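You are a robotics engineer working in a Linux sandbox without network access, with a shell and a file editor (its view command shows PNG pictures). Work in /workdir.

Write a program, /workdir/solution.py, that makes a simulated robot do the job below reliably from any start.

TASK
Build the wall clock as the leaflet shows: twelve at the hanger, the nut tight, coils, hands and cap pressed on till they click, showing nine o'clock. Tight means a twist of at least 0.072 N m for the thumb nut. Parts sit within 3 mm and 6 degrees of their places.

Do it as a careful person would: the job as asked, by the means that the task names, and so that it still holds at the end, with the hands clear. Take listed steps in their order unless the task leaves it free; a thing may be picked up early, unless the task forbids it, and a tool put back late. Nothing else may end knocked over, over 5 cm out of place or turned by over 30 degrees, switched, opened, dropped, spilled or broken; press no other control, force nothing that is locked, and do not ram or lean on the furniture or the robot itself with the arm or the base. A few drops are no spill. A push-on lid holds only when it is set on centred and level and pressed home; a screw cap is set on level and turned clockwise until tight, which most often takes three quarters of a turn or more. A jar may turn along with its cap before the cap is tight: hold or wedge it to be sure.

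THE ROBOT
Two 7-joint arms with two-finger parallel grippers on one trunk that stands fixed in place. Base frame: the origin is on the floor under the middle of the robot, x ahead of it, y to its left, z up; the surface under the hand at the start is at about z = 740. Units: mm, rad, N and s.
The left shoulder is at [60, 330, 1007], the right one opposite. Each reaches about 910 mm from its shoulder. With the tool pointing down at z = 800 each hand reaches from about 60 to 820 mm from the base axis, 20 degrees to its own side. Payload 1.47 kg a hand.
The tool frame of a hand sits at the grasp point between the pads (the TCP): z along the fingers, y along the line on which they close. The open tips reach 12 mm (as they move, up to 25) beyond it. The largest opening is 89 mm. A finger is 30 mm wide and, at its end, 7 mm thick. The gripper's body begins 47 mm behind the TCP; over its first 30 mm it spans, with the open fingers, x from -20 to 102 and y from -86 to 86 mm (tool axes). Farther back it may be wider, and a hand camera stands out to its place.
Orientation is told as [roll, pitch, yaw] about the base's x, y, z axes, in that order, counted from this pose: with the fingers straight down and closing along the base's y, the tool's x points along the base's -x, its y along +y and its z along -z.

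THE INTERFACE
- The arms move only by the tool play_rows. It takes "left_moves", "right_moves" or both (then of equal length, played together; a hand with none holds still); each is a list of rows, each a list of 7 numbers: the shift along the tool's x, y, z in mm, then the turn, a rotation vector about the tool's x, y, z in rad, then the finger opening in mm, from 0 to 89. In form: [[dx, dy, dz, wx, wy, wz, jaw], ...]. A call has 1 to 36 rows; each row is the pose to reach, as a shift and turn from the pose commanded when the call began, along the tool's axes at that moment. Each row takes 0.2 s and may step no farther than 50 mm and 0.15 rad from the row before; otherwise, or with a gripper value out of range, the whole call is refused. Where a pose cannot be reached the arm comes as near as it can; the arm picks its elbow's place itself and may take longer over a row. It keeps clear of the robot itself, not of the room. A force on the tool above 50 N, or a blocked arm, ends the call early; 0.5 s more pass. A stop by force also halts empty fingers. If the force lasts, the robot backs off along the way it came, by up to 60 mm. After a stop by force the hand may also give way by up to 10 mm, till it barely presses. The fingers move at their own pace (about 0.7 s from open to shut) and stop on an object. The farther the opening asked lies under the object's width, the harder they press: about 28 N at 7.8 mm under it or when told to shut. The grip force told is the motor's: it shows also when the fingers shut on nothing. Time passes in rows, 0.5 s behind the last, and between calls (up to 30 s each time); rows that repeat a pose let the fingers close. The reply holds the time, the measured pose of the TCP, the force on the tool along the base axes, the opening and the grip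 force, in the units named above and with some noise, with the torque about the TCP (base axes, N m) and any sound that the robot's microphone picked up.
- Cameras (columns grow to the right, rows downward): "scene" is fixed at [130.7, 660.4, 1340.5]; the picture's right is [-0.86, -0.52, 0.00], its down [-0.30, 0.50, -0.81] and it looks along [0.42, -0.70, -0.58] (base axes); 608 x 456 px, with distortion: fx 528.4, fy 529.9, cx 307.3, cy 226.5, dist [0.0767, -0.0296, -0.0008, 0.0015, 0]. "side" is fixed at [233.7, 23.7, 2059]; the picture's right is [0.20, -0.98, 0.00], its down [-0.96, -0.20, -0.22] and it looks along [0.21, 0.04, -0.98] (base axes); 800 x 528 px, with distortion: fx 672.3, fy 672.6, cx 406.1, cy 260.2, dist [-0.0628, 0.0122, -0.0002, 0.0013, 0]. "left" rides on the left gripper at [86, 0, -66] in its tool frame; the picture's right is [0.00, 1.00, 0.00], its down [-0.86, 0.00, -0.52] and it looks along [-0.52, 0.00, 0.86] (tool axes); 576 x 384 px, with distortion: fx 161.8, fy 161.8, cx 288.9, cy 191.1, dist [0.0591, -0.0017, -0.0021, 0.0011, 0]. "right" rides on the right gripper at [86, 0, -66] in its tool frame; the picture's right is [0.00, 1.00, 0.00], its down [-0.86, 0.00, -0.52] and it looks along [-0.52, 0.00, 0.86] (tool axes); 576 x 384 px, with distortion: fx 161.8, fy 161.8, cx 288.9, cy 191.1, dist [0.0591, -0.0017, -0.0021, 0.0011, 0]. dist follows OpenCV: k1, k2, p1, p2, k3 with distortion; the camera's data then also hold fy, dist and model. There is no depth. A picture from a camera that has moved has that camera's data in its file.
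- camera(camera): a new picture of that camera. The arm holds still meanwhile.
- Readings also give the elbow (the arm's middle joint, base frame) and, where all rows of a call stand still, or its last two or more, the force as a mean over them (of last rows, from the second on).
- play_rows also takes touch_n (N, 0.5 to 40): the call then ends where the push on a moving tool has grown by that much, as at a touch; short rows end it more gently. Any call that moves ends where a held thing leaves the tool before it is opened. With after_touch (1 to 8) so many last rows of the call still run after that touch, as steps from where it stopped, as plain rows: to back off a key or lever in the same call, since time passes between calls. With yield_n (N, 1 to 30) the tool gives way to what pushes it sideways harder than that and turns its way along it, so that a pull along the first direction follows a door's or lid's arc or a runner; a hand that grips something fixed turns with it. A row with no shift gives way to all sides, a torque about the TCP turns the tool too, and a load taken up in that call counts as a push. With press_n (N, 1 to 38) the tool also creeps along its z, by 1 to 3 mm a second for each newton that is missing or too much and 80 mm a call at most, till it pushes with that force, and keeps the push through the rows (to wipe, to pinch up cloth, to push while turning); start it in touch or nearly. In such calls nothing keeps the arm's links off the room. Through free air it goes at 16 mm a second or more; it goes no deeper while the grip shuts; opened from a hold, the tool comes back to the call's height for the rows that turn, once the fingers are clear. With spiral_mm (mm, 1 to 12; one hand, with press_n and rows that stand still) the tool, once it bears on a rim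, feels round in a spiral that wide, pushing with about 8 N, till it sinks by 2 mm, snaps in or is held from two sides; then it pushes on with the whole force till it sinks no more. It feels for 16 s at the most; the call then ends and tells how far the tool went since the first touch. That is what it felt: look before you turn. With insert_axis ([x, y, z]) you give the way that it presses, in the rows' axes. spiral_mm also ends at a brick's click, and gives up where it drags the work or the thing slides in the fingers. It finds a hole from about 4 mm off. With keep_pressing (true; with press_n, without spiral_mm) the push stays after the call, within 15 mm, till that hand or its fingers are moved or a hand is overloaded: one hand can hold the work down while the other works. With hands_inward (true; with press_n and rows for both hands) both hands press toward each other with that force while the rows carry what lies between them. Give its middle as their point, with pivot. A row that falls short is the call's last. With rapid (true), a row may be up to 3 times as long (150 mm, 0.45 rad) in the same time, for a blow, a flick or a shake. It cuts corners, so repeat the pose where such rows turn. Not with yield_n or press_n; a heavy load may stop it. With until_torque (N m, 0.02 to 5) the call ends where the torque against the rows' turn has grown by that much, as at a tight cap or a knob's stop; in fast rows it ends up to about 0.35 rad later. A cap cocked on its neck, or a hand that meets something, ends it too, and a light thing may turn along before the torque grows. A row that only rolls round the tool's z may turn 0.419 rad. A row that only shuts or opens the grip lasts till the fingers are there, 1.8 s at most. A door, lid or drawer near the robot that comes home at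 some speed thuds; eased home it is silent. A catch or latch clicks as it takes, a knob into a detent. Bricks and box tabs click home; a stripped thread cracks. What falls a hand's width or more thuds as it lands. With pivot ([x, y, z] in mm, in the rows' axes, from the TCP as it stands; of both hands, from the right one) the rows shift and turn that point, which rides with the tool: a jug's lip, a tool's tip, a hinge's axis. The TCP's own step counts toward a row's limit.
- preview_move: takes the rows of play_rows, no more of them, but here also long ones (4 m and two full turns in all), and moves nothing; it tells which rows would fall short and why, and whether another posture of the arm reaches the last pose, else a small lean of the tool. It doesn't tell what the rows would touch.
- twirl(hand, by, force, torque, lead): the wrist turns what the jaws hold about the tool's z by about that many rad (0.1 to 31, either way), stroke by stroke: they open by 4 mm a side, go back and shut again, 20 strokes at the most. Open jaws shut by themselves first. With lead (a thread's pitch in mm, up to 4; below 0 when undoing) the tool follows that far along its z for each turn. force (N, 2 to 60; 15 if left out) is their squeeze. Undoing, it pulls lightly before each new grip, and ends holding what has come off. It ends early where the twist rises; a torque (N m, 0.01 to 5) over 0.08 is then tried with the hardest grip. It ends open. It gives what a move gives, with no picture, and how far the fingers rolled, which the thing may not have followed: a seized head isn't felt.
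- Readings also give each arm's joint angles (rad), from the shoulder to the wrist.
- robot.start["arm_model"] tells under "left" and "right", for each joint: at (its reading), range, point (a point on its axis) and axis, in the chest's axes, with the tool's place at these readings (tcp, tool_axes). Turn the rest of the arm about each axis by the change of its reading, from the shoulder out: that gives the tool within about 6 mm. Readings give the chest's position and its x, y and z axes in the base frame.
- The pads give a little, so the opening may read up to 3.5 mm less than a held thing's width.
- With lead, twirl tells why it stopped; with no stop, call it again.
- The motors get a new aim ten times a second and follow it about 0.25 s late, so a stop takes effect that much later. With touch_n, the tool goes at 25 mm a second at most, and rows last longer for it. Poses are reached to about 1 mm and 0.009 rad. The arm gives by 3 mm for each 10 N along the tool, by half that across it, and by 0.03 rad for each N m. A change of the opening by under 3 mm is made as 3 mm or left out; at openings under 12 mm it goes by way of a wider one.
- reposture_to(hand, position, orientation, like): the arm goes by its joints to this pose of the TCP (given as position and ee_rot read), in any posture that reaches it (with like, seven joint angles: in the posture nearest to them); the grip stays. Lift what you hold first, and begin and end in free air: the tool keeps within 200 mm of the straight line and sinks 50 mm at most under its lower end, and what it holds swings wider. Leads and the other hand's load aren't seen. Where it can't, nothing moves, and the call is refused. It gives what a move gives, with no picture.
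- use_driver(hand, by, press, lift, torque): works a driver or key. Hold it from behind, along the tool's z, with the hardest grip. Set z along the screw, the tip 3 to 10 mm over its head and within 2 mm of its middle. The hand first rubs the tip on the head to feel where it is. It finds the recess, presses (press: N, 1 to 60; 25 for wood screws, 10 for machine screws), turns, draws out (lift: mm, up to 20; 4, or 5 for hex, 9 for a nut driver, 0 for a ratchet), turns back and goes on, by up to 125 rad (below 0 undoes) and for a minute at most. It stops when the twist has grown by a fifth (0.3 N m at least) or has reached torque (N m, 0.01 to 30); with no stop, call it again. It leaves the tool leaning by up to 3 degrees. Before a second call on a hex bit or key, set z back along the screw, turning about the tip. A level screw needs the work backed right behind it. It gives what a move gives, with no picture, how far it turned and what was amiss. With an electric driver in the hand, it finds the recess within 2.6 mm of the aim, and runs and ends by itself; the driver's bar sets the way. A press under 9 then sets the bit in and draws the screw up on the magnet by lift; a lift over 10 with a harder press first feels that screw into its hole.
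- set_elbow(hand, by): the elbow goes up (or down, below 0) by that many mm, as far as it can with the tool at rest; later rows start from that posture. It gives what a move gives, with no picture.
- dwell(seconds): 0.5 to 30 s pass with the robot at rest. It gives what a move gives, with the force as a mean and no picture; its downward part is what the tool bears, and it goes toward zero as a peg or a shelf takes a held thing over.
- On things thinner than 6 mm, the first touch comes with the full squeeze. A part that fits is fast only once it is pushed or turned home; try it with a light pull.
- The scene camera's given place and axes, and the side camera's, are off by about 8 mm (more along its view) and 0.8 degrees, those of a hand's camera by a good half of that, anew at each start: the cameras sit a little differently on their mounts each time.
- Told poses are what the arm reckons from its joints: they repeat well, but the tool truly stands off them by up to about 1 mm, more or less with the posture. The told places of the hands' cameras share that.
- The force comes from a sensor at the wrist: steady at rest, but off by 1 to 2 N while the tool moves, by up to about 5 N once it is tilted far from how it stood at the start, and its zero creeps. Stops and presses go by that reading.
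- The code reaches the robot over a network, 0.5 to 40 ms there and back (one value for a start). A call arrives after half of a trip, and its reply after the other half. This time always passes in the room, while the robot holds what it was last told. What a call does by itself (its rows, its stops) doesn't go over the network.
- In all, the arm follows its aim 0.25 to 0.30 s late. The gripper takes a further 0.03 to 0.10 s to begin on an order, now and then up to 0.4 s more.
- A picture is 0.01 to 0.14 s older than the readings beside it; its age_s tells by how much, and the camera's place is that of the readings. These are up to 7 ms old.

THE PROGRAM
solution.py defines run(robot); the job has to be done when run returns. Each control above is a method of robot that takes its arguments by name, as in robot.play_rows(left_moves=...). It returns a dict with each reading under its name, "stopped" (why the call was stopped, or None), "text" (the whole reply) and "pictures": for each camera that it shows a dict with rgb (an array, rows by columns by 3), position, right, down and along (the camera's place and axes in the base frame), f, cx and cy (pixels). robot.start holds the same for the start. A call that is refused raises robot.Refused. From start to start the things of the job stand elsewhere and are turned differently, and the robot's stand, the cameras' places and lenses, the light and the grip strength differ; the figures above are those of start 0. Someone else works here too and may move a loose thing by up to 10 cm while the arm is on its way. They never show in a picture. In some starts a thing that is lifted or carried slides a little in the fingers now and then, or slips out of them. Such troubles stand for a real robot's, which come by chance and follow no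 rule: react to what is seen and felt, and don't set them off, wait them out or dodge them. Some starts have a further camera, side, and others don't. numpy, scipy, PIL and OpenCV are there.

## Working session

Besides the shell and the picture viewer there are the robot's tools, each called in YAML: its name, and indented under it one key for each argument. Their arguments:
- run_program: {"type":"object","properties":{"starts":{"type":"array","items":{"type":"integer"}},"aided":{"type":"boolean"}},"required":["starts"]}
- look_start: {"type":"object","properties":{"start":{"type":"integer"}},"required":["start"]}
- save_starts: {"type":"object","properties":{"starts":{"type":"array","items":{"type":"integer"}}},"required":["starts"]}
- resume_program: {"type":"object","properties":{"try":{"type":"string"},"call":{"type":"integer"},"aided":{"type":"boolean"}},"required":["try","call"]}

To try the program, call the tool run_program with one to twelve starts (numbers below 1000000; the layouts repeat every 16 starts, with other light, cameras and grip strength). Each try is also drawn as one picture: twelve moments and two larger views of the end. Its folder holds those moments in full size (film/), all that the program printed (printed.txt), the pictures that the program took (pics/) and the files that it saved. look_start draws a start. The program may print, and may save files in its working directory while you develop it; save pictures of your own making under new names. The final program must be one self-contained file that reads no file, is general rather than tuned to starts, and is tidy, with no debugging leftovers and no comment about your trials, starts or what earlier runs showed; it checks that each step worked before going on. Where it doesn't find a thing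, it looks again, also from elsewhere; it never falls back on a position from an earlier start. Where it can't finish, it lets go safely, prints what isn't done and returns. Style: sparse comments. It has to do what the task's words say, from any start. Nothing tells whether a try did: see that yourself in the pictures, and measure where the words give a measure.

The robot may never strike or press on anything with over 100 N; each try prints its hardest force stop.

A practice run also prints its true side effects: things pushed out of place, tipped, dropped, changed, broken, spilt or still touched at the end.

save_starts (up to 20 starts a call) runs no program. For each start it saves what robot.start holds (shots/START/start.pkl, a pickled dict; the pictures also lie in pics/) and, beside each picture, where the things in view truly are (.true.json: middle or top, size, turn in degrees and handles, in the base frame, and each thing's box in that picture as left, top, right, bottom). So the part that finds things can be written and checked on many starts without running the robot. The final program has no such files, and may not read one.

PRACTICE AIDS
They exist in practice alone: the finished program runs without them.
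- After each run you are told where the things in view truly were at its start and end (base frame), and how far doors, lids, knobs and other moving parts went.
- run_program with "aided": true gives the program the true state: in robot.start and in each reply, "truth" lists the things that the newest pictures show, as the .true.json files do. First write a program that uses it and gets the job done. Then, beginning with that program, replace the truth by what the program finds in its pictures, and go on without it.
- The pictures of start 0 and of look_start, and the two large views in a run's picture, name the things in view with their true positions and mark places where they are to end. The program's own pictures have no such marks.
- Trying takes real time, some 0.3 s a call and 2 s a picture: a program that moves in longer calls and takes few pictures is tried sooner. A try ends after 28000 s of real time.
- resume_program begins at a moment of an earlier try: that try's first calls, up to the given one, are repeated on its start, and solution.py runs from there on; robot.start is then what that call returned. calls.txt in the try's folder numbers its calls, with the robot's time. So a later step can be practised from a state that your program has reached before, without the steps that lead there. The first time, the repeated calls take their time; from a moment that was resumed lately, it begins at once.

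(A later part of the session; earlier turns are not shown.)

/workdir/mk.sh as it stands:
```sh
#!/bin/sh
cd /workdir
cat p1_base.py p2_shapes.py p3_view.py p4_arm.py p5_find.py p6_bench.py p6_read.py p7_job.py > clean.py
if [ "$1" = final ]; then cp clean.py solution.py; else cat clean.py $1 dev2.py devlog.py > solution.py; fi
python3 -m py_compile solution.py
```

```bash
cd /workdir && cat p6_read.py; cat dev2.py devlog.py | head -120; cat ev.sh lg.sh; ls
```

```text
def rough_face(centre, views):
    """Where the face lies, flat or aslant, by the outline of its pink plate within the rim."""
    eyes, rays = np.zeros((2, 0, 3))
    for view in views:
        green = cv2.GaussianBlur(tones(np.log(view.rgb + 12))[..., 2], (0, 0), 0.8)
        disc = centre + grid(70, 7)
        pink = np.percentile(sample(green, view.project(disc)), 20)
        patch = patch_at(np.uint8(green < pink + 0.14), view, disc)
        for contour in cv2.findContours(np.uint8(patch), cv2.RETR_EXTERNAL, cv2.CHAIN_APPROX_NONE)[0]:
            pixels = contour[sample(cv2.erode(view.open, np.ones((9, 9))), contour[:, 0]) > 0, 0]
            if len(pixels) and pink < -0.1:
                eyes, rays = np.vstack([eyes, [view.place] * len(pixels)]), np.vstack([rays, view.rays(pixels)])

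    def misses(pose):
        axes = spin(vec(*pose[3:], 0) / 70)
        starts, ways = (eyes - pose[:3]) @ axes, rays @ axes
        return np.max([apart(starts + ways * (z - starts[:, 2:]) / ways[:, 2:], 0) for z in (4, 12)], 0) - 74

    pose = vec(*centre, 0, 0)
    for scale in (8, 3, 1) if len(rays) else ():
        pose = least_squares(misses, pose, loss="cauchy", f_scale=scale).x
    return Body("face", pose[:3], spin(vec(*pose[3:], 0) / 70))


def read_overview(bench, views, ignored=()):
    """Finds the board, the case, the face and the movement; tells whether the first three are in sight."""
    plan = Plan(vec(0, 0, 0), 0, (280, 960), (-420, 580), 3.0, lambda points: BOARD_TOP)
    image, valid = plan.blend(views)
    tone = tones(image)
    _, warm, green = np.moveaxis(tone - np.median(tone[valid], 0), -1, 0)
    cells = plan.largest(valid & (green - warm / 2 > 0.2) & (green > 0.05), 15)
    if len(cells) * plan.cell ** 2 < 0.5 * 280 * 560:
        return False
    centre, sides, angle = cv2.minAreaRect(np.float32(cells[:, :2]))
    board = Body("board", vec(*centre, BOARD_TOP), spin(UP * wrap(rad(angle + 90 * (sides[0] > sides[1])), math.pi)))
    bench.board = fit(slide(board, views, grid(12, 2)), views, freedom=FLAT)
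    local = (plan.points - board.p) @ board.axes
    near = valid & (np.abs(local[..., 0] + 70) < 245) & (np.abs(local[..., 1]) < 420)
    pink = plan.largest(near & (green < -0.17))
    if len(pink) * plan.cell ** 2 < 6000:
        return False
    face = rough_face(pink.mean(0) + 15 * UP, views)
    if bench.face_on:
        bench.face.p[:2] = bench.case.p[:2] = face.p[:2]
        return True
    bench.face = face
    if not bench.case or apart(bench.face.p, board.world(CASE_PLACE)) > 165:
        cases = [Body("case", board.world(CASE_PLACE), spin(UP * rad(yaw))) for yaw in range(0, 360, 6)]
        bench.case = fit(best_of(slide(case, views, grid(14, 2)) for case in cases), views, freedom=FLAT)
    for place in ignored:
        near &= apart(plan.points, place) > 45
    lump = () if bench.movement_in else grey_lump(bench, plan, views, near)
    if len(lump):
        bench.movement = rough_movement(lump.mean(0))
    return True


def rough_movement(place):
    return Body("movement", place, solids=[Tube(45, 0, 56)])


def grey_lump(bench, plan, views, near):
    """The movement is black but glossy, so it is told by being darker or of another hue than all it may lie on."""
    points, total, count = plan.points, 0, 1e-9
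    on_board, from_face = bench.board.distance(points - UP) < 0, apart(points, bench.face.p)
    surfaces = on_board, near & ~on_board, apart(points, bench.case.p) < 75, from_face < 75
    for view in views:
        image, weight = plan.redraw(view)
        tone, shown = tones(image), (weight > 0) & (image.max(-1) < math.log(260))
        usual = [np.median(tone[surface & shown], 0) for surface in surfaces if shown[surface].any()]
        usual = vec(*usual).reshape(-1, 3)
        hue = np.linalg.norm((tone[..., None, 1:] - usual[:, 1:]) * (1, 1.6), axis=-1)
        odd = (hue + 0.3 * np.maximum(usual[:, 0] - tone[..., :1] - 0.4, 0)).min(-1, initial=0.35)
        total, count = total + odd * shown, count + shown
    clear = (abs(from_face - 78) > 8) & (apart(points, bench.case.world(vec(90, 0, 0))) > 22)
    lump = near & clear & (total / count > 0.19)
    return plan.largest(cv2.morphologyEx(np.uint8(lump), cv2.MORPH_OPEN, np.ones((7, 7))))


def blockers(bench):
    """The big things, whose images would otherwise be taken for small ones."""
    case, face, on = bench.case, bench.face, bench.face_on
    things = [Body("case", case.p, case.axes, [Tube(81, 0, 36, 72 * on), box((70, 106), (-14, 14), (0, 21), 50)]),
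              Body("face", face.p, face.axes, face.solids[2:] if on else [Tube(82, -10, 14)])]
    return things + bench.surroundings() + ([bench.movement] if bench.movement else [])


def read_survey(bench, views):
    plan = Plan(bench.board.p, bench.board.yaw, (-370, 180), (-460, 400), 1.5,
                lambda points: bench.level_at(points) + 4)
    bench.spots = find_spots(plan, views, blockers(bench))


def update_spots(bench, views, kind, place):
    """Renews the spots around a place from close views, and gives those there that look most like this kind."""
    plan = Plan(place, bench.board.yaw, (-70, 70), (-70, 70), 1.0, lambda points: bench.level_at(points) + 4)
    fresh = [spot for spot in find_spots(plan, views, blockers(bench)) if apart(spot.p, place) < 52]
    bench.spots = [spot for spot in bench.spots if apart(spot.p, place) > 48] + fresh
    fresh = [spot for spot in fresh if spot.unlike[kind] < 6]
    return [spot.p for spot in sorted(fresh, key=lambda spot: spot.unlike[kind] + apart(spot.p, place) / 12)[:3]]


def identify(bench, kind, place, views, sweep):
    """The part's likely poses, if it is there; the longer the search has been, the fainter the part may show."""
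    poses = locate(kind, place, bench, views)
    least = {"cap": 0.26, "movement": 0.3, "coil": 0.33}.get(kind, 0.4) * 0.92 ** sweep
    rival = locate("nut", place, bench, views)[0].score if kind == "coil" else 0
    return poses if poses[0].score > max(least, rival) else []


def find_dial(face, views):
    """The face's pose by its holes, with twelve at the gold mark on its rim."""
    rough = rough_face(face.p, views)
    angles = np.radians(np.arange(360))
    ring = rough.world(vec(*[radius * heading(angle) + 12.5 * UP for angle in angles for radius in (73.5, 75.5)]))
    warmth = np.ma.array([tones(np.log(view.colours(ring) + 12))[:, 1] for view in views],
                         mask=[~view.sees(ring) for view in views])
    warmth = np.ma.median(warmth, 0).filled(-1).reshape(-1, 2).min(1)
    twelve = angles[ndimage.uniform_filter1d(warmth, 5, mode="wrap").argmax()]
    guesses = [Body("dial", rough.p, rough.axes @ spin(UP * (twelve + rad(turn)))) for turn in range(-4, 5)]
    return fit(best_of(slide(dial, views, grid(4, 0.8, (-2, 0, 2))) for dial in guesses), views, (2, 1.5, 1, 0.8))


def hinge(body, point, axis):
    return np.r_[np.cross(axis, body.middle - point), axis]


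def held_as_seen(body, view):
    """How the part lies in the fingers, where it can have sunk and turned but hardly shifted."""
    kind, sinks = body.kind, np.arange(-12, 3, 0.4)[:, None] * UP
    if kind == "dial":
        seen = fit(body.copy(), [view], (3, 2, 1.2, 0.8, 0.8))
    else:
        turning, point = kind in (*POINTING, "movement"), body.world(GRIPS[kind][1])
        turns = np.radians(np.arange(-30, 31, 2)) if turning else [0]
        seen = best_of(slide(Body(kind, body.p, spin(UP * turn) @ body.axes), [view], sinks) for turn in turns)
        hinges = [hinge(seen, point, axis) for axis in (UP, view.tool[:, 1]) if turning]
        fit(seen, [view], (1.5, 1, 0.8), np.array([FREE[2], np.r_[view.tool[:, 1], 0, 0, 0], *hinges]))
    askew = seen.tilt > rad(6) or abs(wrap(seen.yaw - body.yaw)) > rad(14)
    if askew or seen.score < 0.2 or np.linalg.norm(seen.p - body.p) > (7 if kind == "movement" else 2.8):
        raise Trouble(f"the {NAMES[kind]} has slid in the fingers")
    if kind in ("dial", "movement"):
        return seen
    return Body(kind, vec(*body.p[:2], seen.p[2]), spin(UP * seen.yaw))


def on_post(kind, seat, views, clock):
    """The part, if it is seen on or over its seat."""
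    yaws = np.radians(np.arange(0, 360, 4)) if kind in POINTING else [0]
    shifts = grid(0.7, 0.7, np.arange(-1, 10, 0.6))
    body = best_of(slide(Body(kind, seat, spin(UP * yaw)), views, shifts, [clock]) for yaw in yaws)
    fit(body, views, (1.2, 0.8, 0.8), UPRIGHT, [clock])
    body.p[2] = max(body.p[2], seat[2])
    return body if body.score > (0.32 if kind == "cap" else 0.22) else None


def topped(nut, top):
    """The nut looks the same either way up, so it is turned to match the way its top was last known to point."""
    return nut if nut.axes[:, 2] @ top >= 0 else Body("nut", nut.world(7.5 * UP), nut.axes @ spin(vec(math.pi, 0, 0)))


import time as _time, traceback as _tb, functools as _ft
np.set_printoptions(precision=2, suppress=True, linewidth=200)
_G = {}
_KIND = {'coil': 'hour coil', 'nut': 'thumb nut', 'cap': 'pearl cap', 'hour': 'hour hand', 'minute': 'minute hand', 'movement': 'clock movement', 'dial': 'pink clock face', 'face': 'pink clock face', 'case': 'clock case', 'board': 'green work board'}
_CTR = {'coil': (0, 0, 8.2), 'nut': (0, 0, 4), 'cap': (0, 0, 5.7), 'hour': (12.5, 0, 3.5), 'minute': (20, 0, 3.5), 'movement': (-8, 0, 24.3), 'dial': (0, 0, 6.4), 'face': (0, 0, 6.4), 'case': (13, 0, 17), 'board': (0, 0, 5)}
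_YAW = {'hour': 180, 'minute': 90, 'movement': 90, 'dial': 90, 'face': 90}
def _say(*a):
    r = _G['r']; print('  #%d t%.0f' % (r.n, r.last.get('t', 0)), *a, flush=True); print('   >>>', *a, file=r.log, flush=True)
def _desc(b):
    if b is None: return 'None'
    s = '%s p%s yaw %.1f tilt %.0f sc %.2f' % (b.kind, b.p.round(1), math.degrees(b.yaw), math.degrees(b.tilt), b.score)
    ts = [t for t in _G['r'].truth.values() if t['name'] == _KIND.get(b.kind)]
    if ts:
        c = b.world(vec(*_CTR[b.kind])); t = min(ts, key=lambda t: np.linalg.norm(c - t['centre']))
        s += ' | err %s T%d' % ((c - t['centre']).round(1), t['tilt'])
        if b.kind in _YAW: s += ' dyaw %.1f' % wrap(math.degrees(b.yaw) - t['yaw'] - _YAW[b.kind], 360)
    return s
def _spy(owner, name, show, tag=True):
    f = owner[name] if isinstance(owner, dict) else getattr(owner, name)
    @_ft.wraps(f)
    def g(*a, **k):
        r = _G['r']; old = r.tag; t0 = _time.process_time()
        if tag: r.tag = (name, next((x if isinstance(x, str) else x.kind for x in a if isinstance(x, (str, Body))), ''), r.n)
        try: out = f(*a, **k)
        finally: r.tag = old
        if show:
            text = show(out, *a, **k)
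            if text: _say(name, text, '[%.1fs]' % (_time.process_time() - t0))
        return out
    if isinstance(owner, dict): owner[name] = g
    else: setattr(owner, name, g)
def _grasp(g): return 'None' if not g else 'az %.0f lean %.0f x_up %.2f pt %s jaw %.0f' % (math.degrees(bearing(g.axes[:, 0])), math.degrees(math.acos(-g.axes[2, 2] * .99999)), g.axes[2, 0], g.held.world(g.point).round(1), g.jaw)
def _state(j):
    _pickle.dump(dict(bench=_flat(j.bench), mounts={a.side: a.mount for a in (j.left, j.right)}), open('s%03d.pkl' % _G['r'].n, 'wb'))
def _flat(b):
    f = lambda x: None if x is None else (x.kind, x.p, x.axes, [f(s) for s in x.solids if isinstance(s, Body)])
    return dict(board=f(b.board), case=f(b.case), face=f(b.face), movement=f(b.movement), face_on=b.face_on, movement_in=b.movement_in, spots=[(s.p, 0, s.unlike) for s in b.spots])
_g = globals()
_spy(Job, 'overview', lambda o, j, *a: _state(j) or ' / '.join(_desc(b) for b in (j.bench.board, j.bench.case, j.bench.face, j.bench.movement)))
_spy(Job, 'prepare', lambda o, j: 'mounts %s %s' % (j.left.mount * [1, 1, 1, 100, 100, 100], j.right.mount * [1, 1, 1, 100, 100, 100]))
_spy(Job, 'survey', lambda o, j, **k: _state(j) or ' '.join('%s(%d,%d,%d|%.1f)' % (min(s.unlike, key=s.unlike.get), *s.p, min(s.unlike.values())) for s in j.bench.spots))
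_spy(Job, 'sight_face', lambda o, j, **k: _state(j) or _desc(j.bench.face))
_spy(Job, 'confirm', lambda o, j, b, l: '%s %.2f' % (b.kind, b.score), False)
_spy(Job, 'sight_case', lambda o, j: _state(j) or _desc(j.bench.case))
_spy(Job, 'sight_post', lambda o, j, *a: _state(j) or '%s clock %s' % (_desc(o[0]), _desc(j.bench.face)))
_spy(Job, 'examine', lambda o, j, k, p, s: _state(j) or '%s at %s -> %s' % (k, p.round(), _desc(o)))
_spy(_g, 'locate', lambda o, *a: _desc(o[0]), False)
_spy(Job, 'feel_cap', lambda o, j, ps: '%s <- tilt %.0f' % (_desc(o), math.degrees(ps[0].tilt)))
_spy(_g, 'on_post', lambda o, k, s, *a: '%s off %s' % (_desc(o), o and (o.p - s).round(1)), False)
_spy(_g, 'plan_fitting', lambda o, *a, **k: _grasp(o), False)
_spy(_g, 'plan_ferry', lambda o, *a: '%s %s' % (o and o[0].side, _grasp(o and o[1])), False)
_spy(_g, 'plan_laying', lambda o, b, a, s: 'None' if o is None else '%s z_axis %s -> %s' % (o[0].round(1), o[1][:, 2], _desc(a.held.riding(*o))), False)
_spy(_g, 'held_as_seen', lambda o, b, v: 'expected %s seen %s' % (b.p.round(1), _desc(o)), False)
_spy(Job, 'seize', lambda o, j, a, *r: '%s width %.1f' % (a.side, a.width))
_spy(Job, 'hover', lambda o, j, *a: _state(j) or '%s' % o.round(1))
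_spy(Job, 'ease_in', lambda o, j, p, *a: 'off %s' % (j.left.p - p).round(1))
_spy(Job, 'push_home', lambda o, j, g: 'fastened %s' % j.left.fastened)
_spy(Job, 'screw_down', lambda o, j, g: 'fastened %s' % j.left.fastened)
_spy(Job, 'tighten', lambda o, j, *a: 'done')
_spy(Job, 'set_hand', lambda o, j, *a: 'fastened %s' % j.left.fastened)
_spy(Job, 'roll', lambda o, j, c, a, l, x: '%s %s -> %s stopped %s' % (a.side, l[0].round(1), l[-1].round(1), a.stopped))
_spy(Job, 'drag', lambda o, j, c, a, l, x: '%s %s -> %s stopped %s' % (a.side, l[0].round(1), l[-1].round(1), a.stopped))
_spy(Job, 'recover', lambda o, j: 'done')
_spy(Job, 'fit_movement', lambda o, j: '%s %s' % (o, _desc(j.bench.movement)), False)
_spy(Arm, 'press', lambda o, a, f: '%s fastened %s foot %s F %s' % (f, a.fastened, a.held and a.carried.p.round(1), ''), False)
_spy(Arm, 'lower', lambda o, a, p, *r, **k: (a.held or a.width < 6) and 'short %.2f foot %s F %s' % (o, a.held and a.carried.p.round(1), ''), False)
_fit0 = fit
def fit(body, views, *a, **k):
    p0 = body.p.copy(); out = _fit0(body, views, *a, **k)
    if len(views) == 1: _say('  fit1', out.kind, 'shift', (out.p - p0).round(1), 'tool', (views[0].tool.T @ (out.p - p0)).round(1), 'sc %.2f' % out.score)
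    return out
_run0 = run
def run(robot):
    _G['r'] = robot
    import builtins, sys
    keep = open('out.txt', 'w')
    def tee(*a, file=None, flush=False):
        builtins.print(*a, file=file or keep, flush=True)
        if file is None and not str(a[0]).startswith('  #'): builtins.print('#%d' % robot.n, *a)
    _g['print'] = tee
    try: _run0(robot)
    except Exception: print(_tb.format_exc())
    _say('END')
_init0 = Job.__init__
def _init(s, r): _init0(s, r); _G['job'] = s
Job.__init__ = _init
_has0 = held_as_seen
def held_as_seen(body, view):
    b = _G['job'].bench; ref = b.face if b.face_on else b.case
    chk = _fit0(ref.copy(), [view], (3, 2, 1.2, 0.8), SHIFTS[:2], [body])
    _say('  refcheck', ref.kind, (chk.p - ref.p).round(1), '%.2f' % chk.score)
    return _has0(body, view)


import pickle as _pickle
_ARM_MODEL = {'left': {'at': [0.47176, -0.10681, 0.03508, 2.03174, 0.00401, 1.21632, -2.63597], 'range': [[-3.05433, 3.05433], [-2.02458, 2.05949], [-3.05433, 3.05433], [-0.05236, 3.15905], [-3.05433, 3.05433], [-1.65806, 3.10669], [-3.05433, 3.05433]], 'point': [[60.0, 330.0, 0.0], [60.0, 330.0, 0.0], [32.2, 344.2, 291.3], [77.8, 318.8, 296.9], [382.3, 150.0, 250.8], [382.3, 150.0, 250.8], [448.8, 113.2, 153.8]], 'axis': [[0.0, 0.0, -1.0], [0.4545, 0.8908, 0.0], [0.0949, -0.0484, -0.9943], [0.4853, 0.8743, 0.0037], [-0.8207, 0.454, 0.3469], [0.4841, 0.875, 0.0], [-0.0002, 0.0001, 1.0]], 'slides': [False, False, False, False, False, False, False], 'tcp': [448.8, 113.2, 4.0], 'tool_axes': [[-1.0, -0.0003, -0.0002], [-0.0003, 1.0, -0.0001], [0.0002, -0.0001, -1.0]]}, 'right': {'at': [1.71636, -0.81629, -1.17286, 2.0272, -0.73775, 1.52193, -2.4014], 'range': [[-3.05433, 3.05433], [-2.02458, 2.05949], [-3.05433, 3.05433], [-0.05236, 3.15905], [-3.05433, 3.05433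], [-1.65806, 3.10669], [-3.05433, 3.05433]], 'point': [[60.0, -330.0, 0.0], [60.0, -330.0, 0.0], [91.0, -541.2, 200.7], [136.8, -520.4, 215.5], [426.7, -326.3, 256.2], [426.7, -326.3, 256.2], [482.8, -275.1, 159.2]], 'axis': [[0.0, 0.0, 1.0], [-0.9894, -0.1451, 0.0], [0.1057, -0.7209, 0.685], [-0.475, 0.5686, 0.6716], [0.7376, 0.6735, -0.0485], [-0.6743, 0.7385, -0.0002], [0.0003, 0.0001, -1.0]], 'slides': [False, False, False, False, False, False, False], 'tcp': [482.9, -275.1, 9.4], 'tool_axes': [[-1.0, 0.0001, -0.0003], [0.0001, 1.0, 0.0001], [0.0003, 0.0001, -1.0]]}}
class _Log:
    def __init__(s, robot):
        s._r = robot; s.start = dict(robot.start); s.start.setdefault('arm_model', _ARM_MODEL); s.Refused = robot.Refused; s.n = 0; s.tag = None; s.last = robot.start; s.k = 0; s.log = open('log.txt', 'w'); s.truth = {}
    def __getattr__(s, name):
        f = getattr(s._r, name)
        def call(**kw):
            r = f(**kw); s.n += 1
            if r.get('truth'):
                names = {t['name'] for t in r['truth']}
                s.truth = {k: t for k, t in s.truth.items() if t['name'] not in names}
                s.truth.update({(t['name'], tuple(t['centre'])): t for t in r['truth']})
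            if name == 'camera':
                s.k += 1
                _pickle.dump(dict(s.last, pictures=r['pictures'], truth=r.get('truth'), tag=s.tag), open('c%03d.pkl' % s.n, 'wb'))
                print(s.n, 'camera', kw['camera'], s.tag, file=s.log); return r
            if 'left_position' in r: s.last = r
            short = ' '.join('%s=%s' % (k.replace('_moves', ''), np.round(v, 2).tolist() if isinstance(v, (list, float)) and 'moves' not in k else v if 'moves' not in k else (len(v), [round(x, 2) for x in v[-1]])) for k, v in kw.items() if k != 'like')
            std = ('t:', 'left_', 'right_', 'chest', 'left joints', 'right joints')
            extra = [l for l in r['text'].split('\n') if not l.split(':')[0].endswith(('position', 'rot', 'force', 'torque', 'width', 'angles', 'elbow', 'axes', 'z of', 'truth')) and not l.startswith('t:')]
            side = 'right' if ('right_moves' in kw or 'right' in (kw.get('hand'), kw.get('camera'))) else 'left'
            print(s.n, name, short, '->', r.get('t'), *[r.get(side + k) for k in ('_position', '_ee_rot', '_force', '_ft_torque', '_gripper_width', '_gripper_force')], extra, file=s.log, flush=True)
            return r
#!/bin/sh
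# ev.sh RUN lo hi [pattern] [width]
awk -v lo=$2 -v hi=$3 '{if ($1 ~ /^#[0-9]+$/) n=substr($1,2)+0; if (n>=lo && n<=hi) print}' /workdir/runs/$1/out.txt | grep -E "${4:-.}" | sed -E 's/ \[[0-9.]+s\]$//; s/^ +//; s/ t[0-9]+ / /; s/\[ +/[/g; s/ +/ /g' | cut -c1-${5:-170}
#!/bin/sh
# lg.sh RUN lo hi : raw log between calls
awk -v lo=$2 -v hi=$3 '{if ($1 ~ /^[0-9]+$/) n=$1; if (n>=lo && n<=hi) print}' /workdir/runs/$1/log.txt | sed 's/; the commanded pose now lies on the row.s line, as far along as the tool got//; s/the force on the tool changed by as much as was asked/TOUCH/; s/play_rows //' | cut -c1-${4:-230}
__pycache__
ba.py
bak_final
cal0.pkl
cal0.py
cal1.pkl
cal1.py
cal2.py
chk.py
clean.py
core.py
dev2.py
devlog.py
e.py
e1.py
e2.py
e3.py
e4.py
e5.py
ev.sh
f1.py
film.py
final_ends.png
fix1.py
fix2.py
fix3.py
fix4.py
fix5.py
fix6.py
h.py
h2.pkl
h3.pkl
h4.pkl
h5.pkl
hands.pkl
hs.sh
hs2.sh
kin.py
lay.py
lg.sh
lib0.py
mk.sh
mkres.py
mounts.pkl
o1.txt
o2.txt
old1
old2
p1_base.py
p2_shapes.py
p3_view.py
p4_arm.py
p5_find.py
p6_bench.py
p6_read.py
p7_job.py
pics
r_new.pkl
r_old.pkl
reg.sh
reg.txt
restore.py
runs
s1.py
s10.py
s11.py
s12.py
s13.py
s14.py
s15.py
s16.py
s17.py
s18.py
s19.py
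s2.py
s20.py
s21.py
s22.py
s23.py
s24.py
s25.py
s26.py
s27.py
s28.py
s29.py
s3.py
s30.py
s31.py
s32.py
s33.py
s34.py
s35.py
s36.py
s37.py
s38.py
s39.py
s4.py
s40.py
s41.py
s41old.py
s42.py
s43.py
s44.py
s45.py
s46.py
s5.py
s6.py
s7.py
s8.py
s9.py
shots
solution.py
start0
sub.py
t2.py
t3.py
t3old.py
tools.py
v
wrapl.py
x1.py
x2.py
x3.py
x4.py
x5.py
x6.py
```

```bash
cd /workdir && cp solution.py bak_final/solution_047.py && ./mk.sh && cat p6_bench.py
```

```text
CASE_FLOOR, FACE_SEAT = 8.0, 24.0
CASE_PLACE, NEST_PLACE = vec(-35, 0, 0), vec(0, 195, 10)
STANDS = ([box((x - 5, x + 5), (143, 247), (0, 10), 50) for x in (-40, 40)]
          + [Tube(76, 0, CASE_FLOOR, at=CASE_PLACE[:2])]
          + [Tube(7, 0, high, at=(x, side * y)) for x, y, high in ((-100.5, 51.5, 17), (7, 71.5, 17), (57, 17, 26))
             for side in (1, -1)]
          + [Tube(3, 0, 5, at=(-105, -245))])
BACKDROP = [box((0, 500), (-700, 700), (-100, 700), 999)]
SIDE_WALL = [box((-700, 700), (-900, -610), (-20, 900), 999)]


@lru_cache(64)
def hand_points(jaw, closed, spare):
    """Points on the gripper in its tool frame, and the room that each needs."""
    half, tip = jaw / 2, tip_depth(closed)
    blocks = [((-15, 15), (half, half + 7 + spare), (tip - 11, tip), 5, 1.0),
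              ((-15, 15), (half, half + 14), (tip - 40, tip - 13), 10, 2 + spare / 2),
              ((-18, 18), (half, half + 25), (-47, tip - 40), 15, 6),
              ((-20, 20), (0, 86), (-77, -47), 15, 8),
              ((35, 102), (0, 30), (-85, -47), 17, 8),
              ((0, 0), (0, 0), (-250, -100), 38, 50)]
    rows = []
    for *spans, gap, need in blocks:
        ticks = [np.linspace(low, high, 1 + math.ceil((high - low) / gap)) for low, high in spans]
        rows += [(x, side * y, z, need) for x in ticks[0] for y in ticks[1] for z in ticks[2] for side in (1, -1)]
    rows = np.array(rows)
    return rows[:, :3], rows[:, 3]


class Bench:
    """What is known to stand on the table."""

    def __init__(self):
        self.board = self.case = self.face = self.movement = None
        self.movement_in = self.face_on = False
        self.spots, self.snags = [], []

    def level_at(self, points):
        on_board = self.board.distance(points * vec(1, 1, 0) + (BOARD_TOP - 6) * UP) < 0
        inside = FACE_SEAT + 4 if self.face_on else CASE_FLOOR
        return np.where(apart(points, self.case.p) < 78, BOARD_TOP + inside, np.where(on_board, BOARD_TOP, TABLE))

    def surroundings(self):
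        board = self.board
        leaflet = Body("leaflet", board.world(vec(182, 0, -12)), board.axes @ spin([0, rad(28), 0]), BACKDROP)
        return [Body("stands", board.p, board.axes, STANDS + SIDE_WALL), leaflet]

    def big_things(self):
        return [thing for thing in (self.case, self.face, self.movement) if thing]

    def screens(self, place):
        """What may hide a part at this place from a camera."""
        return [self.board] + [thing for thing in (self.case, self.face) if apart(thing.p, place) < 130]

    def peaks(self):
        return np.vstack([np.zeros((0, 3))] + [thing.skin() for thing in self.big_things()])

    def other_spots(self, body):
        return [spot for spot in self.spots if not body or body.distance(spot.p + np.outer((4, 16, 28), UP)).min() > 7]

    def support(self, points, things=None):
        """The distance from each point to the table, the board and what is fixed there, and to these things."""
        room = points[:, 2] - TABLE
        for body in (self.board, *self.surroundings()):
            room = np.minimum(room, body.distance(points))
        for body in (self.case, self.face) if things is None else things:
            near = np.linalg.norm(points - body.p, axis=-1) < (80 if body.kind == "spot" else 170)
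            if near.any():
                room[near] = np.minimum(room[near], body.distance(points[near]))
        return room

    def room(self, points, without=None):
        parts = [spot for spot in self.other_spots(without) if min(spot.unlike.values()) < 2.4]
        return self.support(points, [thing for thing in self.big_things() if thing is not without] + parts)

    def hand_fits(self, p, axes, jaw, closed, spare, without=None, margin=0.0):
        if any(np.linalg.norm(p - place) < 5 and abs(axes[:, 1] @ closing) > 0.8 for place, closing in self.snags):
            return False
        points, needs = hand_points(jaw, closed, spare)
        points, needs = p + points @ axes.T, needs + margin
        return bool((points[:, 2] - self.level_at(points) >= needs).all()
                    and (self.room(points, without) >= needs).all())

    def arm_fits(self, arm, p, axes):
        q = arm.chain.posture(p, axes) if -axes[2, 2] > math.cos(rad(STEEPEST[arm.side])) else None
        if q is None or arm.chain.posture(p + 45 * UP, axes) is None:
            return False
        if any(np.abs(q - bad).max() < 0.35 for bad in arm.balked):
            return False
        joints = arm.chain.forward(q)[0]
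        links = joints[4] + np.linspace(0, 1, 4)[:, None] * (joints[3] - joints[4])
        return self.room(links).min() > 68

    def vantage(self, arm, target, azimuth, farther=1.0):
        """A pose whose camera looks at the target from that side, as low and near as the room allows."""
        sight = spin([0, rad(-10), 0]) @ LENS_AXES[:, 2]
        choices = [tool_axes(azimuth + rad(turn), rad(tilt)) for turn in range(0, 360, 15)
                   for tilt in (-25, -12, 0, 15, 30)]
        for slant, distance in ((48, 105), (38, 125), (45, 160), (22, 135), (25, 175), (40, 220), (10, 200)):
            way = leaning(azimuth, rad(slant))[:, 2]
            for axes in sorted(choices, key=lambda axes: axes @ sight @ way):
                if axes @ sight @ way > -math.cos(rad(27)):
                    break
                p = target + farther * distance * way - axes @ LENS_PLACE
                if self.hand_fits(p - 10 * UP, axes, 89, arm.jaw, 4, margin=8) and self.arm_fits(arm, p, axes):
                    return p, axes
        return None

    def stages(self, arms, size):
        """Free places where a part can be laid down and taken again, the best first."""
        local = vec(*[(x, y, 0) for x in range(-230, 111, 15) for y in range(-280, 101, 15)])
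        rim = np.minimum(140 - np.abs(local[:, 0]), 280 - np.abs(local[:, 1]))
        places = self.board.world(local)
        places[:, 2] = self.level_at(places)
        things = self.big_things() + self.surroundings() + self.spots
        free = np.min([apart(places, self.case.p) - 90] + [body.distance(places + 3 * UP) for body in things], 0)
        reach = np.array([apart(places, arm.shoulder) for arm in arms])
        usable = (np.minimum(free, np.abs(rim)) > size + 4) & (reach.min(0) > 330) & (reach.max(0) < 690)
        merit = (np.minimum(free, size + 35) + np.minimum(np.abs(rim), size + 20) - 15 * (rim < 0)
                 - 0.4 * np.maximum(reach.max(0) - 640, 0) - 0.03 * apart(places, arms[-1].p))
        chosen = []
        for place in places[usable][np.argsort(-merit[usable])]:
            if all(apart(place, other) > 28 for other in chosen):
                chosen.append(place)
        return chosen[:8]


# The width between the pads, the point of the part that lies between them, and how far the tips reach below it.
GRIPS = {"movement": (8.0, vec(0, 0, 23.5), 5.5), "coil": (21.0, vec(0, 0, 4), 1.0), "nut": (21.6, vec(0, 0, 3.8), 2.0),
         "hour": (13.8, vec(0, 0, 3.4), 1.4), "minute": (11.8, vec(0, 0, 3.4), 1.0), "cap": (12.8, vec(0, 0, 5), 3.4)}
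BOX_GRIP = 55.5, vec(-8, 0, 7.5), 3.0
EDGE_GRIP = 6.5, vec(0, 0, 3.2), 3.0
POINTER_GRIP = 4.6, vec(21.5, 0, 1.7), 1.9
# Where there is no room for those: the coil's pearl, and a clock hand's pointer.
SLIM_GRIPS = {"coil": [(9.0, vec(0, 0, 11.9), 2.0)], "hour": [(4.6, vec(21, 0, 1.7), 0.5)],
              "minute": [(4.5, vec(along, 0, 1.7), 0.5) for along in (21, 35)]}
LAY_AXES = np.array([tool_axes(0, rad(tilt)) for tilt in range(-30, 71, 5)])


def on_edge(body):
    return body.kind in POINTING and abs(body.axes[2, 1]) > 0.85


def grip_of(body):
    """The movement is taken by its bushing and a clock hand across its hub, unless they have fallen over."""
    if body.kind == "movement" and body.tilt > rad(45):
        return BOX_GRIP
    return EDGE_GRIP if on_edge(body) else GRIPS[body.kind]


class Grasp:
    def __init__(self, body, axes, across, depth, spare, grip=None):
        self.width, self.point, _ = grip or grip_of(body)
        self.body, self.axes, self.spare, self.jaw = body, axes, spare, self.width + 6 + 1.5 * spare
        self.p = body.world(self.point) - axes @ vec(across, 0, tip_depth(self.width) - depth)
        self.held = body.within(self.p, axes)

    def fits(self, bench):
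        clear = self.held.distance(hand_points(self.jaw, self.width, 0)[0]).min() > 0.8
        return clear and bench.hand_fits(self.p, self.axes, self.jaw, self.width, self.spare, self.body)


def tool_for(held, goal):
    """The tool's pose that brings the held part to the goal's."""
    tool = goal.axes @ held.axes.T
    return goal.p - tool @ held.p, tool


def closing_lines(body):
    flat = [heading(rad(angle)) for angle in range(0, 180, 15)]
    if grip_of(body) is BOX_GRIP:
        lines = list(body.axes.T[:2])
    elif body.kind in POINTING:
        lines = [body.axes[:, 1 + on_edge(body)]]
        if 0.15 < abs(lines[0][2]) < 0.55:
            lines.append(unit(lines[0] * vec(1, 1, 0)))
    elif body.tilt < LEVEL or body.tilt > math.pi - LEVEL:
        lines = flat
    else:
        lines = [spin(body.axes[:, 2] * rad(turn)) @ unit(np.cross(body.axes[:, 2], UP))
                 for turn in (0, 20, -20, 40, -40)]
        lines += flat[::2] if body.kind == "cap" else []
    return lines + [-one for one in lines]


def pitched(closing, tilt):
    down = unit(closing * closing[2] - UP)
    return np.c_[np.cross(closing, down), closing, down] @ spin([0, tilt, 0])


def lay_costs(arm, held, width):
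    """For each way to hold the tool: how badly the part would be laid down, and how far it would fall."""
    ups = LAY_AXES[:, 2]
    corners = vec(*itertools.product((15, -15), (width / 2 + 13, -width / 2 - 13), [tip_depth(width)]))
    lean, slant = np.degrees(np.arccos(np.clip([ups @ held.axes[:, 2], -ups[:, 2]], -1, 1)))
    fall = np.maximum((held.skin() @ ups.T).min(0) - (corners @ ups.T).min(0) + 1.2, 0)
    too_far = np.maximum(fall - (4 if held.kind == "cap" else 8), 0)
    if held.kind in POINTING:
        rising = ups @ held.axes[:, 0]
        lean = np.where(rising < -0.9, 70 + lean / 4, lean + 90 * (rising > 0.7))
    return lean + 30 * (lean > 35) + 1.5 * fall + 20 * too_far + 0.1 * slant + 999 * (slant > STEEPEST[arm.side]), fall


def plan_fitting(bench, arm, body, goals, grip=None):
    """An upright grasp with which the arm can take the part and bring it to one of the goals."""
    if body.tilt > LEVEL:
        return None
    outward, pointing = bearing(body.p - arm.shoulder), 3 * (body.kind in POINTING)
    choices = [pitched(closing, 0) for closing in closing_lines(body)]
    choices.sort(key=lambda axes: abs(wrap(bearing(axes[:, 0]) - outward)) - pointing * axes[:, 0] @ body.axes[:, 0])
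    choices = [axes for axes in choices if bench.arm_fits(arm, Grasp(body, axes, 0, 2, 1).p, axes)]
    acrosses = (0,) if grip or body.kind == "nut" else (8.5, -8.5) if body.kind == "coil" else (0, 7.5, -7.5)
    for spare, across, axes in itertools.product((4, 1), acrosses, choices):
        squared = Body(body.kind, body.p, spin(UP * bearing(axes[:, 0]))) if body.kind in ROUND else body
        grasp = Grasp(squared, axes, across, (grip or grip_of(body))[2], spare, grip)
        if grasp.fits(bench) and seat_for(bench, arm, grasp.held, goals, body):
            return grasp
    return None


def seat_for(bench, arm, held, goals, without=None):
    """Of the poses in which the part may end, the one that is handiest for the arm."""
    poses = [(*tool_for(held, goal), goal) for goal in goals]
    poses.sort(key=lambda pose: abs(wrap(bearing(pose[1][:, 0]) - bearing(pose[0] - arm.shoulder))))
    width = GRIPS[held.kind][0]
    for p, axes, goal in poses:
        if bench.hand_fits(p, axes, width + 6, width, 0, without, -0.5) and bench.arm_fits(arm, p, axes):
            return goal
    return None


def plan_ferry(bench, arms, body):
    """The arm and grasp that take the part up so that it can be laid down as upright as possible."""
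    options, lines, usual = [], closing_lines(body), grip_of(body)
    ways = [(0, usual, line) for line in lines]
    ways += [(40, grip, line) for grip in SLIM_GRIPS.get(body.kind, ()) for line in lines]
    if body.kind in POINTING and not on_edge(body):
        ways += [(40, usual, spin(body.axes[:, 2] * rad(turn)) @ line) for line in lines
                 for turn in (25, -25, 50, -50, 90)]
    for (dearer, grip, closing), tilt in itertools.product(ways, (0, 15, -15, 30, -30, 45, 60, 70)):
        axes, askew = pitched(closing, rad(tilt)), math.degrees(math.asin(abs(closing[2])))
        able = [arm for arm in arms if askew < 45 and bench.arm_fits(arm, Grasp(body, axes, 0, -2, 1, grip).p, axes)]
        for arm, across, depth in itertools.product(able, (0, 4, -4, 7, -7, 10, -10, 11.5, -11.5),
                                                    (-1, 0.5, 2, 3.5, 5, 7, 9)):
            grasp = Grasp(body, axes, across, depth, 1, grip)
            cost = dearer + lay_costs(arm, grasp.held, grasp.width)[0].min()
            cost += 0.15 * abs(tilt) + 0.4 * askew + 0.3 * abs(across)
            cost += 5 * (arm.side == "right") - depth + 5 * max(0, 3.5 - min(depth, 15 - abs(across)))
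            options += [(cost + more, arm, axes, across, depth, spare, grip)
                        for spare, more in ((4, 0), (1, 8), (-1.5, 60))]
    for _, arm, *choice in sorted(options, key=lambda option: option[0]):
        grasp = Grasp(body, *choice)
        if grasp.fits(bench):
            return arm, grasp
    return None


def toppling(body):
    """The way that the hub of a clock hand on its tip has to go, so that the hand then falls right side up."""
    if body.kind not in POINTING or body.axes[2, 0] > -0.7:
        return 0 * UP
    length = np.linalg.norm(body.skin() - body.p, axis=1).max()
    return length * (body.axes[:, 0] + 0.68 * unit(body.axes[:, 2] * vec(-1, -1, 0)) + 0.73 * UP)


def plan_laying(bench, arm, stages):
    """The tool's pose that lays the held part on a free place."""
    held, width = arm.held, arm.held_width
    costs, falls = lay_costs(arm, held, width)
    for k in np.argsort(costs):
        for stage, turn in itertools.product(stages, (0, 30, -30, 60, -60, 90, -90, 120, -120, 150, -150)):
            axes = spin(UP * (bearing(stage - arm.shoulder) + rad(turn))) @ LAY_AXES[k]
            p = stage - axes @ held.middle
            p[2] = stage[2] + falls[k] - (held.skin() @ axes[2]).min()
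            ends = p, p + toppling(held.riding(p, axes))
            if all(bench.hand_fits(end, axes, width + 10, width, 1) and bench.arm_fits(arm, end, axes) for end in ends):
                return p, axes
    return None


def plan_feeling(bench, arms, cap):
    """The arm, and the poses in which its shut finger tips would touch the ground under the cap and beside it."""
    level = bench.level_at(cap.middle)
    under = vec(*cap.middle[:2], level + tip_depth(4))
    for arm, turn, side in itertools.product(arms, (0, 45, -45, 90, -90, 135, -135), (1, -1)):
        axes = tool_axes(bearing(under - arm.shoulder) + rad(turn))
        beside = under + 26 * side * axes[:, 1]
        if (bench.level_at(beside + grid(12, 6)) == level).all() and all(
                bench.hand_fits(p, axes, 4, 4, 2, cap) and bench.arm_fits(arm, p, axes)
                for p in (under + 10 * UP, beside + 1.5 * UP)):
            return arm, (under, beside), axes
    return None


def plan_rolling(bench, arms, body):
    """The arm, and the line along which its finger tips roll the cap, or tip a clock hand's hub, onto its foot."""
    if not on_edge(body) and (body.kind != "cap" or body.tilt < LEVEL):
        return None
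    way, length = unit(body.axes[:, 2] * vec(-1, -1, 0)), 6.3 * body.tilt
    centre = body.middle if body.kind == "cap" else body.world(3.2 * UP)
    level = bench.level_at(centre)
    track = vec(*centre[:2], level + 12) + np.linspace(0, length + 8, 6)[:, None] * way
    if (bench.level_at(track[:, None] + grid(3, 3)) != level).any() or bench.room(track, body).min() < 7:
        return None
    if body.kind == "cap":
        ends = [vec(*centre[:2], level + 9.6) + share * length * way for share in (-0.5, 1.5)]
    else:
        ends = [centre + 5.5 * unit(body.axes[:, 0] * vec(1, 1, 0)) + 4.3 * UP - behind * way for behind in (21, 6)]
    line = np.linspace(*ends, 17) + tip_depth(4) * UP
    for arm, side in itertools.product(arms, (1, -1)):
        axes = tool_axes(bearing(side * way))
        if all(bench.hand_fits(p, axes, 4, 4, 1, body) and bench.arm_fits(arm, p, axes) for p in line[::4]):
            return arm, line, axes
    return None


def plan_dragging(bench, arms, body):
    """The arm, and the line along which its shut finger tips draw the part by its top out of a corner."""
    skin = body.skin()
    top = skin[skin[:, 2] > skin[:, 2].max() - 1].mean(0)
    around = vec(*top[:2], bench.level_at(top) + 8) + grid(24, 6)
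    ways = [28 * heading(rad(angle)) for angle in range(0, 360, 20)]
    ways = [way for way in ways
            if all(bench.room(skin + share * way + 1.5 * UP, body).min() > 0 for share in np.arange(1, 0.1, -0.2))]
    ways.sort(key=lambda way: -np.minimum(bench.room(around + way, body), 8).mean())
    for way, aside, across, turn in itertools.product(ways[:4], (0, 5, -5), (0, 11, -11), range(0, 360, 15)):
        axes = tool_axes(rad(turn))
        line = top - axes @ vec(across, aside, tip_depth(4)) + np.linspace(0, 1, 21)[:, None] * way
        if all(bench.hand_fits(p, axes, 4, 4, 0, body) for p in line[::5]):
            for arm in arms:
                if all(bench.arm_fits(arm, p, axes) for p in line[::20]):
                    return arm, line, axes
    return None


def plan_pinch(bench, arm, goal):
    """A pinch on the face's rim that the arm can make where the face lies and where it is to go."""
    face = bench.face
    for angle, side in itertools.product((90, 70, 110, 45, 135, -90, -70, -110, -45, -135, 180, 0), (1, -1)):
        outward = face.axes @ heading(rad(angle))
        axes = np.c_[side * np.cross(outward, face.axes[:, 2]), -side * outward, -face.axes[:, 2]]
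        p = face.p + 76 * outward + (5.2 + tip_depth(8)) * face.axes[:, 2]
        poses = (p, axes), tool_for(face.within(p, axes), goal)
        if all(bench.hand_fits(*pose, 26, 8, 1, face) and bench.arm_fits(arm, *pose) for pose in poses):
            return p, axes
    raise Trouble("the fingers can't get at the face")
```

run_program:
  starts: [2001,3012,100,111,110]
  aided: true

```text
start 2001: the program ran to its end; ended at 1900 s after 743 calls; force stops 0; side effects: none; picture: runs/049_start2001/film.png
truly, at the start (base frame, mm): clock movement middle [664.0, -41.0, 776.0], turned -80.0 degrees; pink clock face middle [593.0, 335.0, 768.0], turned -140.0 degrees; hour coil middle [431.0, 25.0, 748.0], turned 21.0 degrees; hour coil middle [407.0, -21.0, 748.0], turned -117.0 degrees; hour coil middle [535.0, 25.0, 760.0], turned -141.0 degrees; hour coil middle [543.0, -45.0, 760.0], turned -90.0 degrees; thumb nut middle [504.0, -164.0, 744.0], turned -23.0 degrees; hour hand middle [587.0, -19.0, 755.0], turned 127.0 degrees; minute hand middle [674.0, -149.0, 751.0], turned -51.0 degrees; pearl cap middle [455.0, -81.0, 758.0], turned 63.0 degrees; clock case middle [571.0, 140.0, 769.0], turned -90.0 degrees; green work board middle [593.0, 140.0, 757.0], turned -90.0 degrees
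truly, at the end (base frame, mm): clock movement middle [551.0, 142.0, 785.0], turned -91.0 degrees; pink clock face middle [559.0, 142.0, 782.0], turned -91.0 degrees; hour coil middle [499.0, 142.0, 788.0], turned -126.0 degrees; hour coil middle [559.0, 81.0, 788.0], turned -159.0 degrees; hour coil middle [619.0, 140.0, 788.0], turned -121.0 degrees; hour coil middle [560.0, 201.0, 788.0], turned 44.0 degrees; thumb nut middle [559.0, 142.0, 784.0], turned 111.0 degrees; hour hand middle [559.0, 154.0, 793.0], turned -90.0 degrees; minute hand middle [674.0, -151.0, 751.0], turned -54.0 degrees; pearl cap middle [455.0, -81.0, 758.0], turned 63.0 degrees; clock case middle [572.0, 141.0, 769.0], turned -91.0 degrees
#295 Once more, as the nut slides over the thread, so it is upside down
#739 Stopped, as no minute hand was found. Not done: minute hand, cap

start 3012: the program ran to its end; ended at 1572 s after 612 calls; force stops 0; side effects: none; picture: runs/049_start3012/film.png
truly, at the start (base frame, mm): clock movement middle [714.0, -14.0, 776.0], turned -5.0 degrees; pink clock face middle [593.0, 335.0, 768.0], turned -140.0 degrees; hour coil middle [420.0, -5.0, 748.0], turned -25.0 degrees; hour coil middle [409.0, -71.0, 748.0], turned -153.0 degrees; hour coil middle [543.0, 15.0, 760.0], turned -90.0 degrees; hour coil middle [543.0, -45.0, 760.0], turned -90.0 degrees; thumb nut middle [543.0, -105.0, 756.0], turned -90.0 degrees; hour hand middle [610.0, -22.0, 755.0], turned -98.0 degrees; minute hand middle [665.0, -101.0, 755.0], turned -43.0 degrees; pearl cap middle [523.0, -155.0, 746.0], turned 96.0 degrees; clock case middle [571.0, 140.0, 769.0], turned -90.0 degrees; green work board middle [593.0, 140.0, 757.0],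 turned -90.0 degrees
truly, at the end (base frame, mm): clock movement middle [548.0, 142.0, 785.0], turned -91.0 degrees; pink clock face middle [556.0, 142.0, 782.0], turned -91.0 degrees; hour coil middle [556.0, 81.0, 788.0], turned -68.0 degrees; hour coil middle [497.0, 142.0, 788.0], turned 66.0 degrees; hour coil middle [617.0, 140.0, 788.0], turned -68.0 degrees; hour coil middle [558.0, 201.0, 788.0], turned 44.0 degrees; thumb nut middle [556.0, 142.0, 784.0], turned -46.0 degrees; hour hand middle [557.0, 154.0, 793.0], turned -91.0 degrees; minute hand middle [576.0, 141.0, 801.0], turned -92.0 degrees; pearl cap middle [556.0, 142.0, 810.0], turned -50.0 degrees; clock case middle [570.0, 141.0, 769.0], turned -91.0 degrees
#610 The clock is built.

start 100: the program ran to its end; ended at 2102 s after 842 calls; force stops 0; side effects: none; picture: runs/049_start100/film.png
truly, at the start (base frame, mm): clock movement middle [714.0, -14.0, 776.0], turned -5.0 degrees; pink clock face middle [593.0, 335.0, 768.0], turned -140.0 degrees; hour coil middle [420.0, -5.0, 748.0], turned -25.0 degrees; hour coil middle [409.0, -71.0, 748.0], turned -153.0 degrees; hour coil middle [543.0, 15.0, 760.0], turned -90.0 degrees; hour coil middle [543.0, -45.0, 760.0], turned -90.0 degrees; thumb nut middle [543.0, -105.0, 756.0], turned -90.0 degrees; hour hand middle [610.0, -22.0, 755.0], turned -98.0 degrees; minute hand middle [665.0, -101.0, 755.0], turned -43.0 degrees; pearl cap middle [523.0, -155.0, 746.0], turned 96.0 degrees; clock case middle [571.0, 140.0, 769.0], turned -90.0 degrees; green work board middle [593.0, 140.0, 757.0], turned -90.0 degrees
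truly, at the end (base frame, mm): clock movement middle [548.0, 141.0, 785.0], turned -91.0 degrees; pink clock face middle [556.0, 141.0, 782.0], turned -90.0 degrees; hour coil middle [557.0, 81.0, 788.0], turned -67.0 degrees; hour coil middle [497.0, 141.0, 788.0], turned 68.0 degrees; hour coil middle [617.0, 141.0, 788.0], turned -68.0 degrees; hour coil middle [557.0, 201.0, 788.0], turned 45.0 degrees; thumb nut middle [556.0, 141.0, 784.0], turned -76.0 degrees; hour hand middle [557.0, 153.0, 793.0], turned -92.0 degrees; minute hand middle [576.0, 141.0, 801.0], turned -88.0 degrees; pearl cap middle [556.0, 141.0, 810.0], turned 16.0 degrees; clock case middle [570.0, 141.0, 769.0], turned -90.0 degrees
#124 Once more, as the face slipped in the fingers
#159 Once more, as the face has slid in the fingers
#840 The clock is built.

start 111: the program ran to its end; ended at 1314 s after 510 calls; force stops 0; side effects: none; picture: runs/049_start111/film.png
truly, at the start (base frame, mm): clock movement middle [656.0, -66.0, 776.0], turned 106.0 degrees; pink clock face middle [593.0, 335.0, 768.0], turned -140.0 degrees; hour coil middle [488.0, 15.0, 760.0], turned -90.0 degrees; hour coil middle [458.0, -27.0, 760.0], turned 101.0 degrees; hour coil middle [543.0, 15.0, 760.0], turned -90.0 degrees; hour coil middle [513.0, -45.0, 760.0], turned -120.0 degrees; thumb nut middle [543.0, -105.0, 756.0], turned -90.0 degrees; hour hand middle [587.0, -31.0, 755.0], turned -48.0 degrees; minute hand middle [665.0, -147.0, 745.0], turned -98.0 degrees; pearl cap middle [465.0, -81.0, 758.0], turned -56.0 degrees; clock case middle [571.0, 140.0, 769.0], turned -90.0 degrees; green work board middle [593.0, 140.0, 757.0], turned -90.0 degrees
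truly, at the end (base frame, mm): clock movement middle [549.0, 142.0, 785.0], turned -91.0 degrees; pink clock face middle [557.0, 141.0, 782.0], turned -90.0 degrees; hour coil middle [617.0, 140.0, 788.0], turned -67.0 degrees; hour coil middle [556.0, 81.0, 788.0], turned 65.0 degrees; hour coil middle [497.0, 142.0, 788.0], turned 113.0 degrees; hour coil middle [558.0, 201.0, 788.0], turned 22.0 degrees; thumb nut middle [557.0, 142.0, 784.0], turned -76.0 degrees; hour hand middle [557.0, 154.0, 793.0], turned -91.0 degrees; minute hand middle [577.0, 141.0, 801.0], turned -90.0 degrees; pearl cap middle [557.0, 142.0, 810.0], turned -32.0 degrees; clock case middle [570.0, 141.0, 769.0], turned -91.0 degrees
#412 Once more, as the minute hand slipped in the fingers
#508 The clock is built.

start 110: the program ran to its end; ended at 1744 s after 686 calls; force stops 0; side effects: none; picture: runs/049_start110/film.png
truly, at the start (base frame, mm): clock movement middle [772.0, -14.0, 776.0], turned -9.0 degrees; pink clock face middle [643.0, 335.0, 768.0], turned -140.0 degrees; hour coil middle [538.0, 15.0, 760.0], turned -90.0 degrees; hour coil middle [552.0, -33.0, 760.0], turned 8.0 degrees; hour coil middle [593.0, 15.0, 760.0], turned -90.0 degrees; hour coil middle [593.0, -45.0, 760.0], turned -90.0 degrees; thumb nut middle [577.0, -85.0, 756.0], turned -77.0 degrees; hour hand middle [711.0, -50.0, 755.0], turned 70.0 degrees; minute hand middle [669.0, -148.0, 752.0], turned 26.0 degrees; pearl cap middle [490.0, -112.0, 746.0], turned -67.0 degrees; clock case middle [621.0, 140.0, 769.0], turned -90.0 degrees; green work board middle [643.0, 140.0, 757.0], turned -90.0 degrees
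truly, at the end (base frame, mm): clock movement middle [598.0, 142.0, 785.0], turned -91.0 degrees; pink clock face middle [606.0, 142.0, 782.0], turned -91.0 degrees; hour coil middle [667.0, 140.0, 788.0], turned -68.0 degrees; hour coil middle [606.0, 81.0, 788.0], turned -62.0 degrees; hour coil middle [608.0, 201.0, 788.0], turned 22.0 degrees; hour coil middle [547.0, 142.0, 788.0], turned 111.0 degrees; thumb nut middle [606.0, 142.0, 784.0], turned -65.0 degrees; hour hand middle [606.0, 154.0, 793.0], turned -89.0 degrees; minute hand middle [626.0, 142.0, 801.0], turned -91.0 degrees; pearl cap middle [606.0, 142.0, 810.0], turned 159.0 degrees
#101 Once more, as the movement slipped in the fingers
#519 Once more, as the minute hand slipped in the fingers
#613 Once more, as the cap slipped in the fingers
#684 The clock is built.
```

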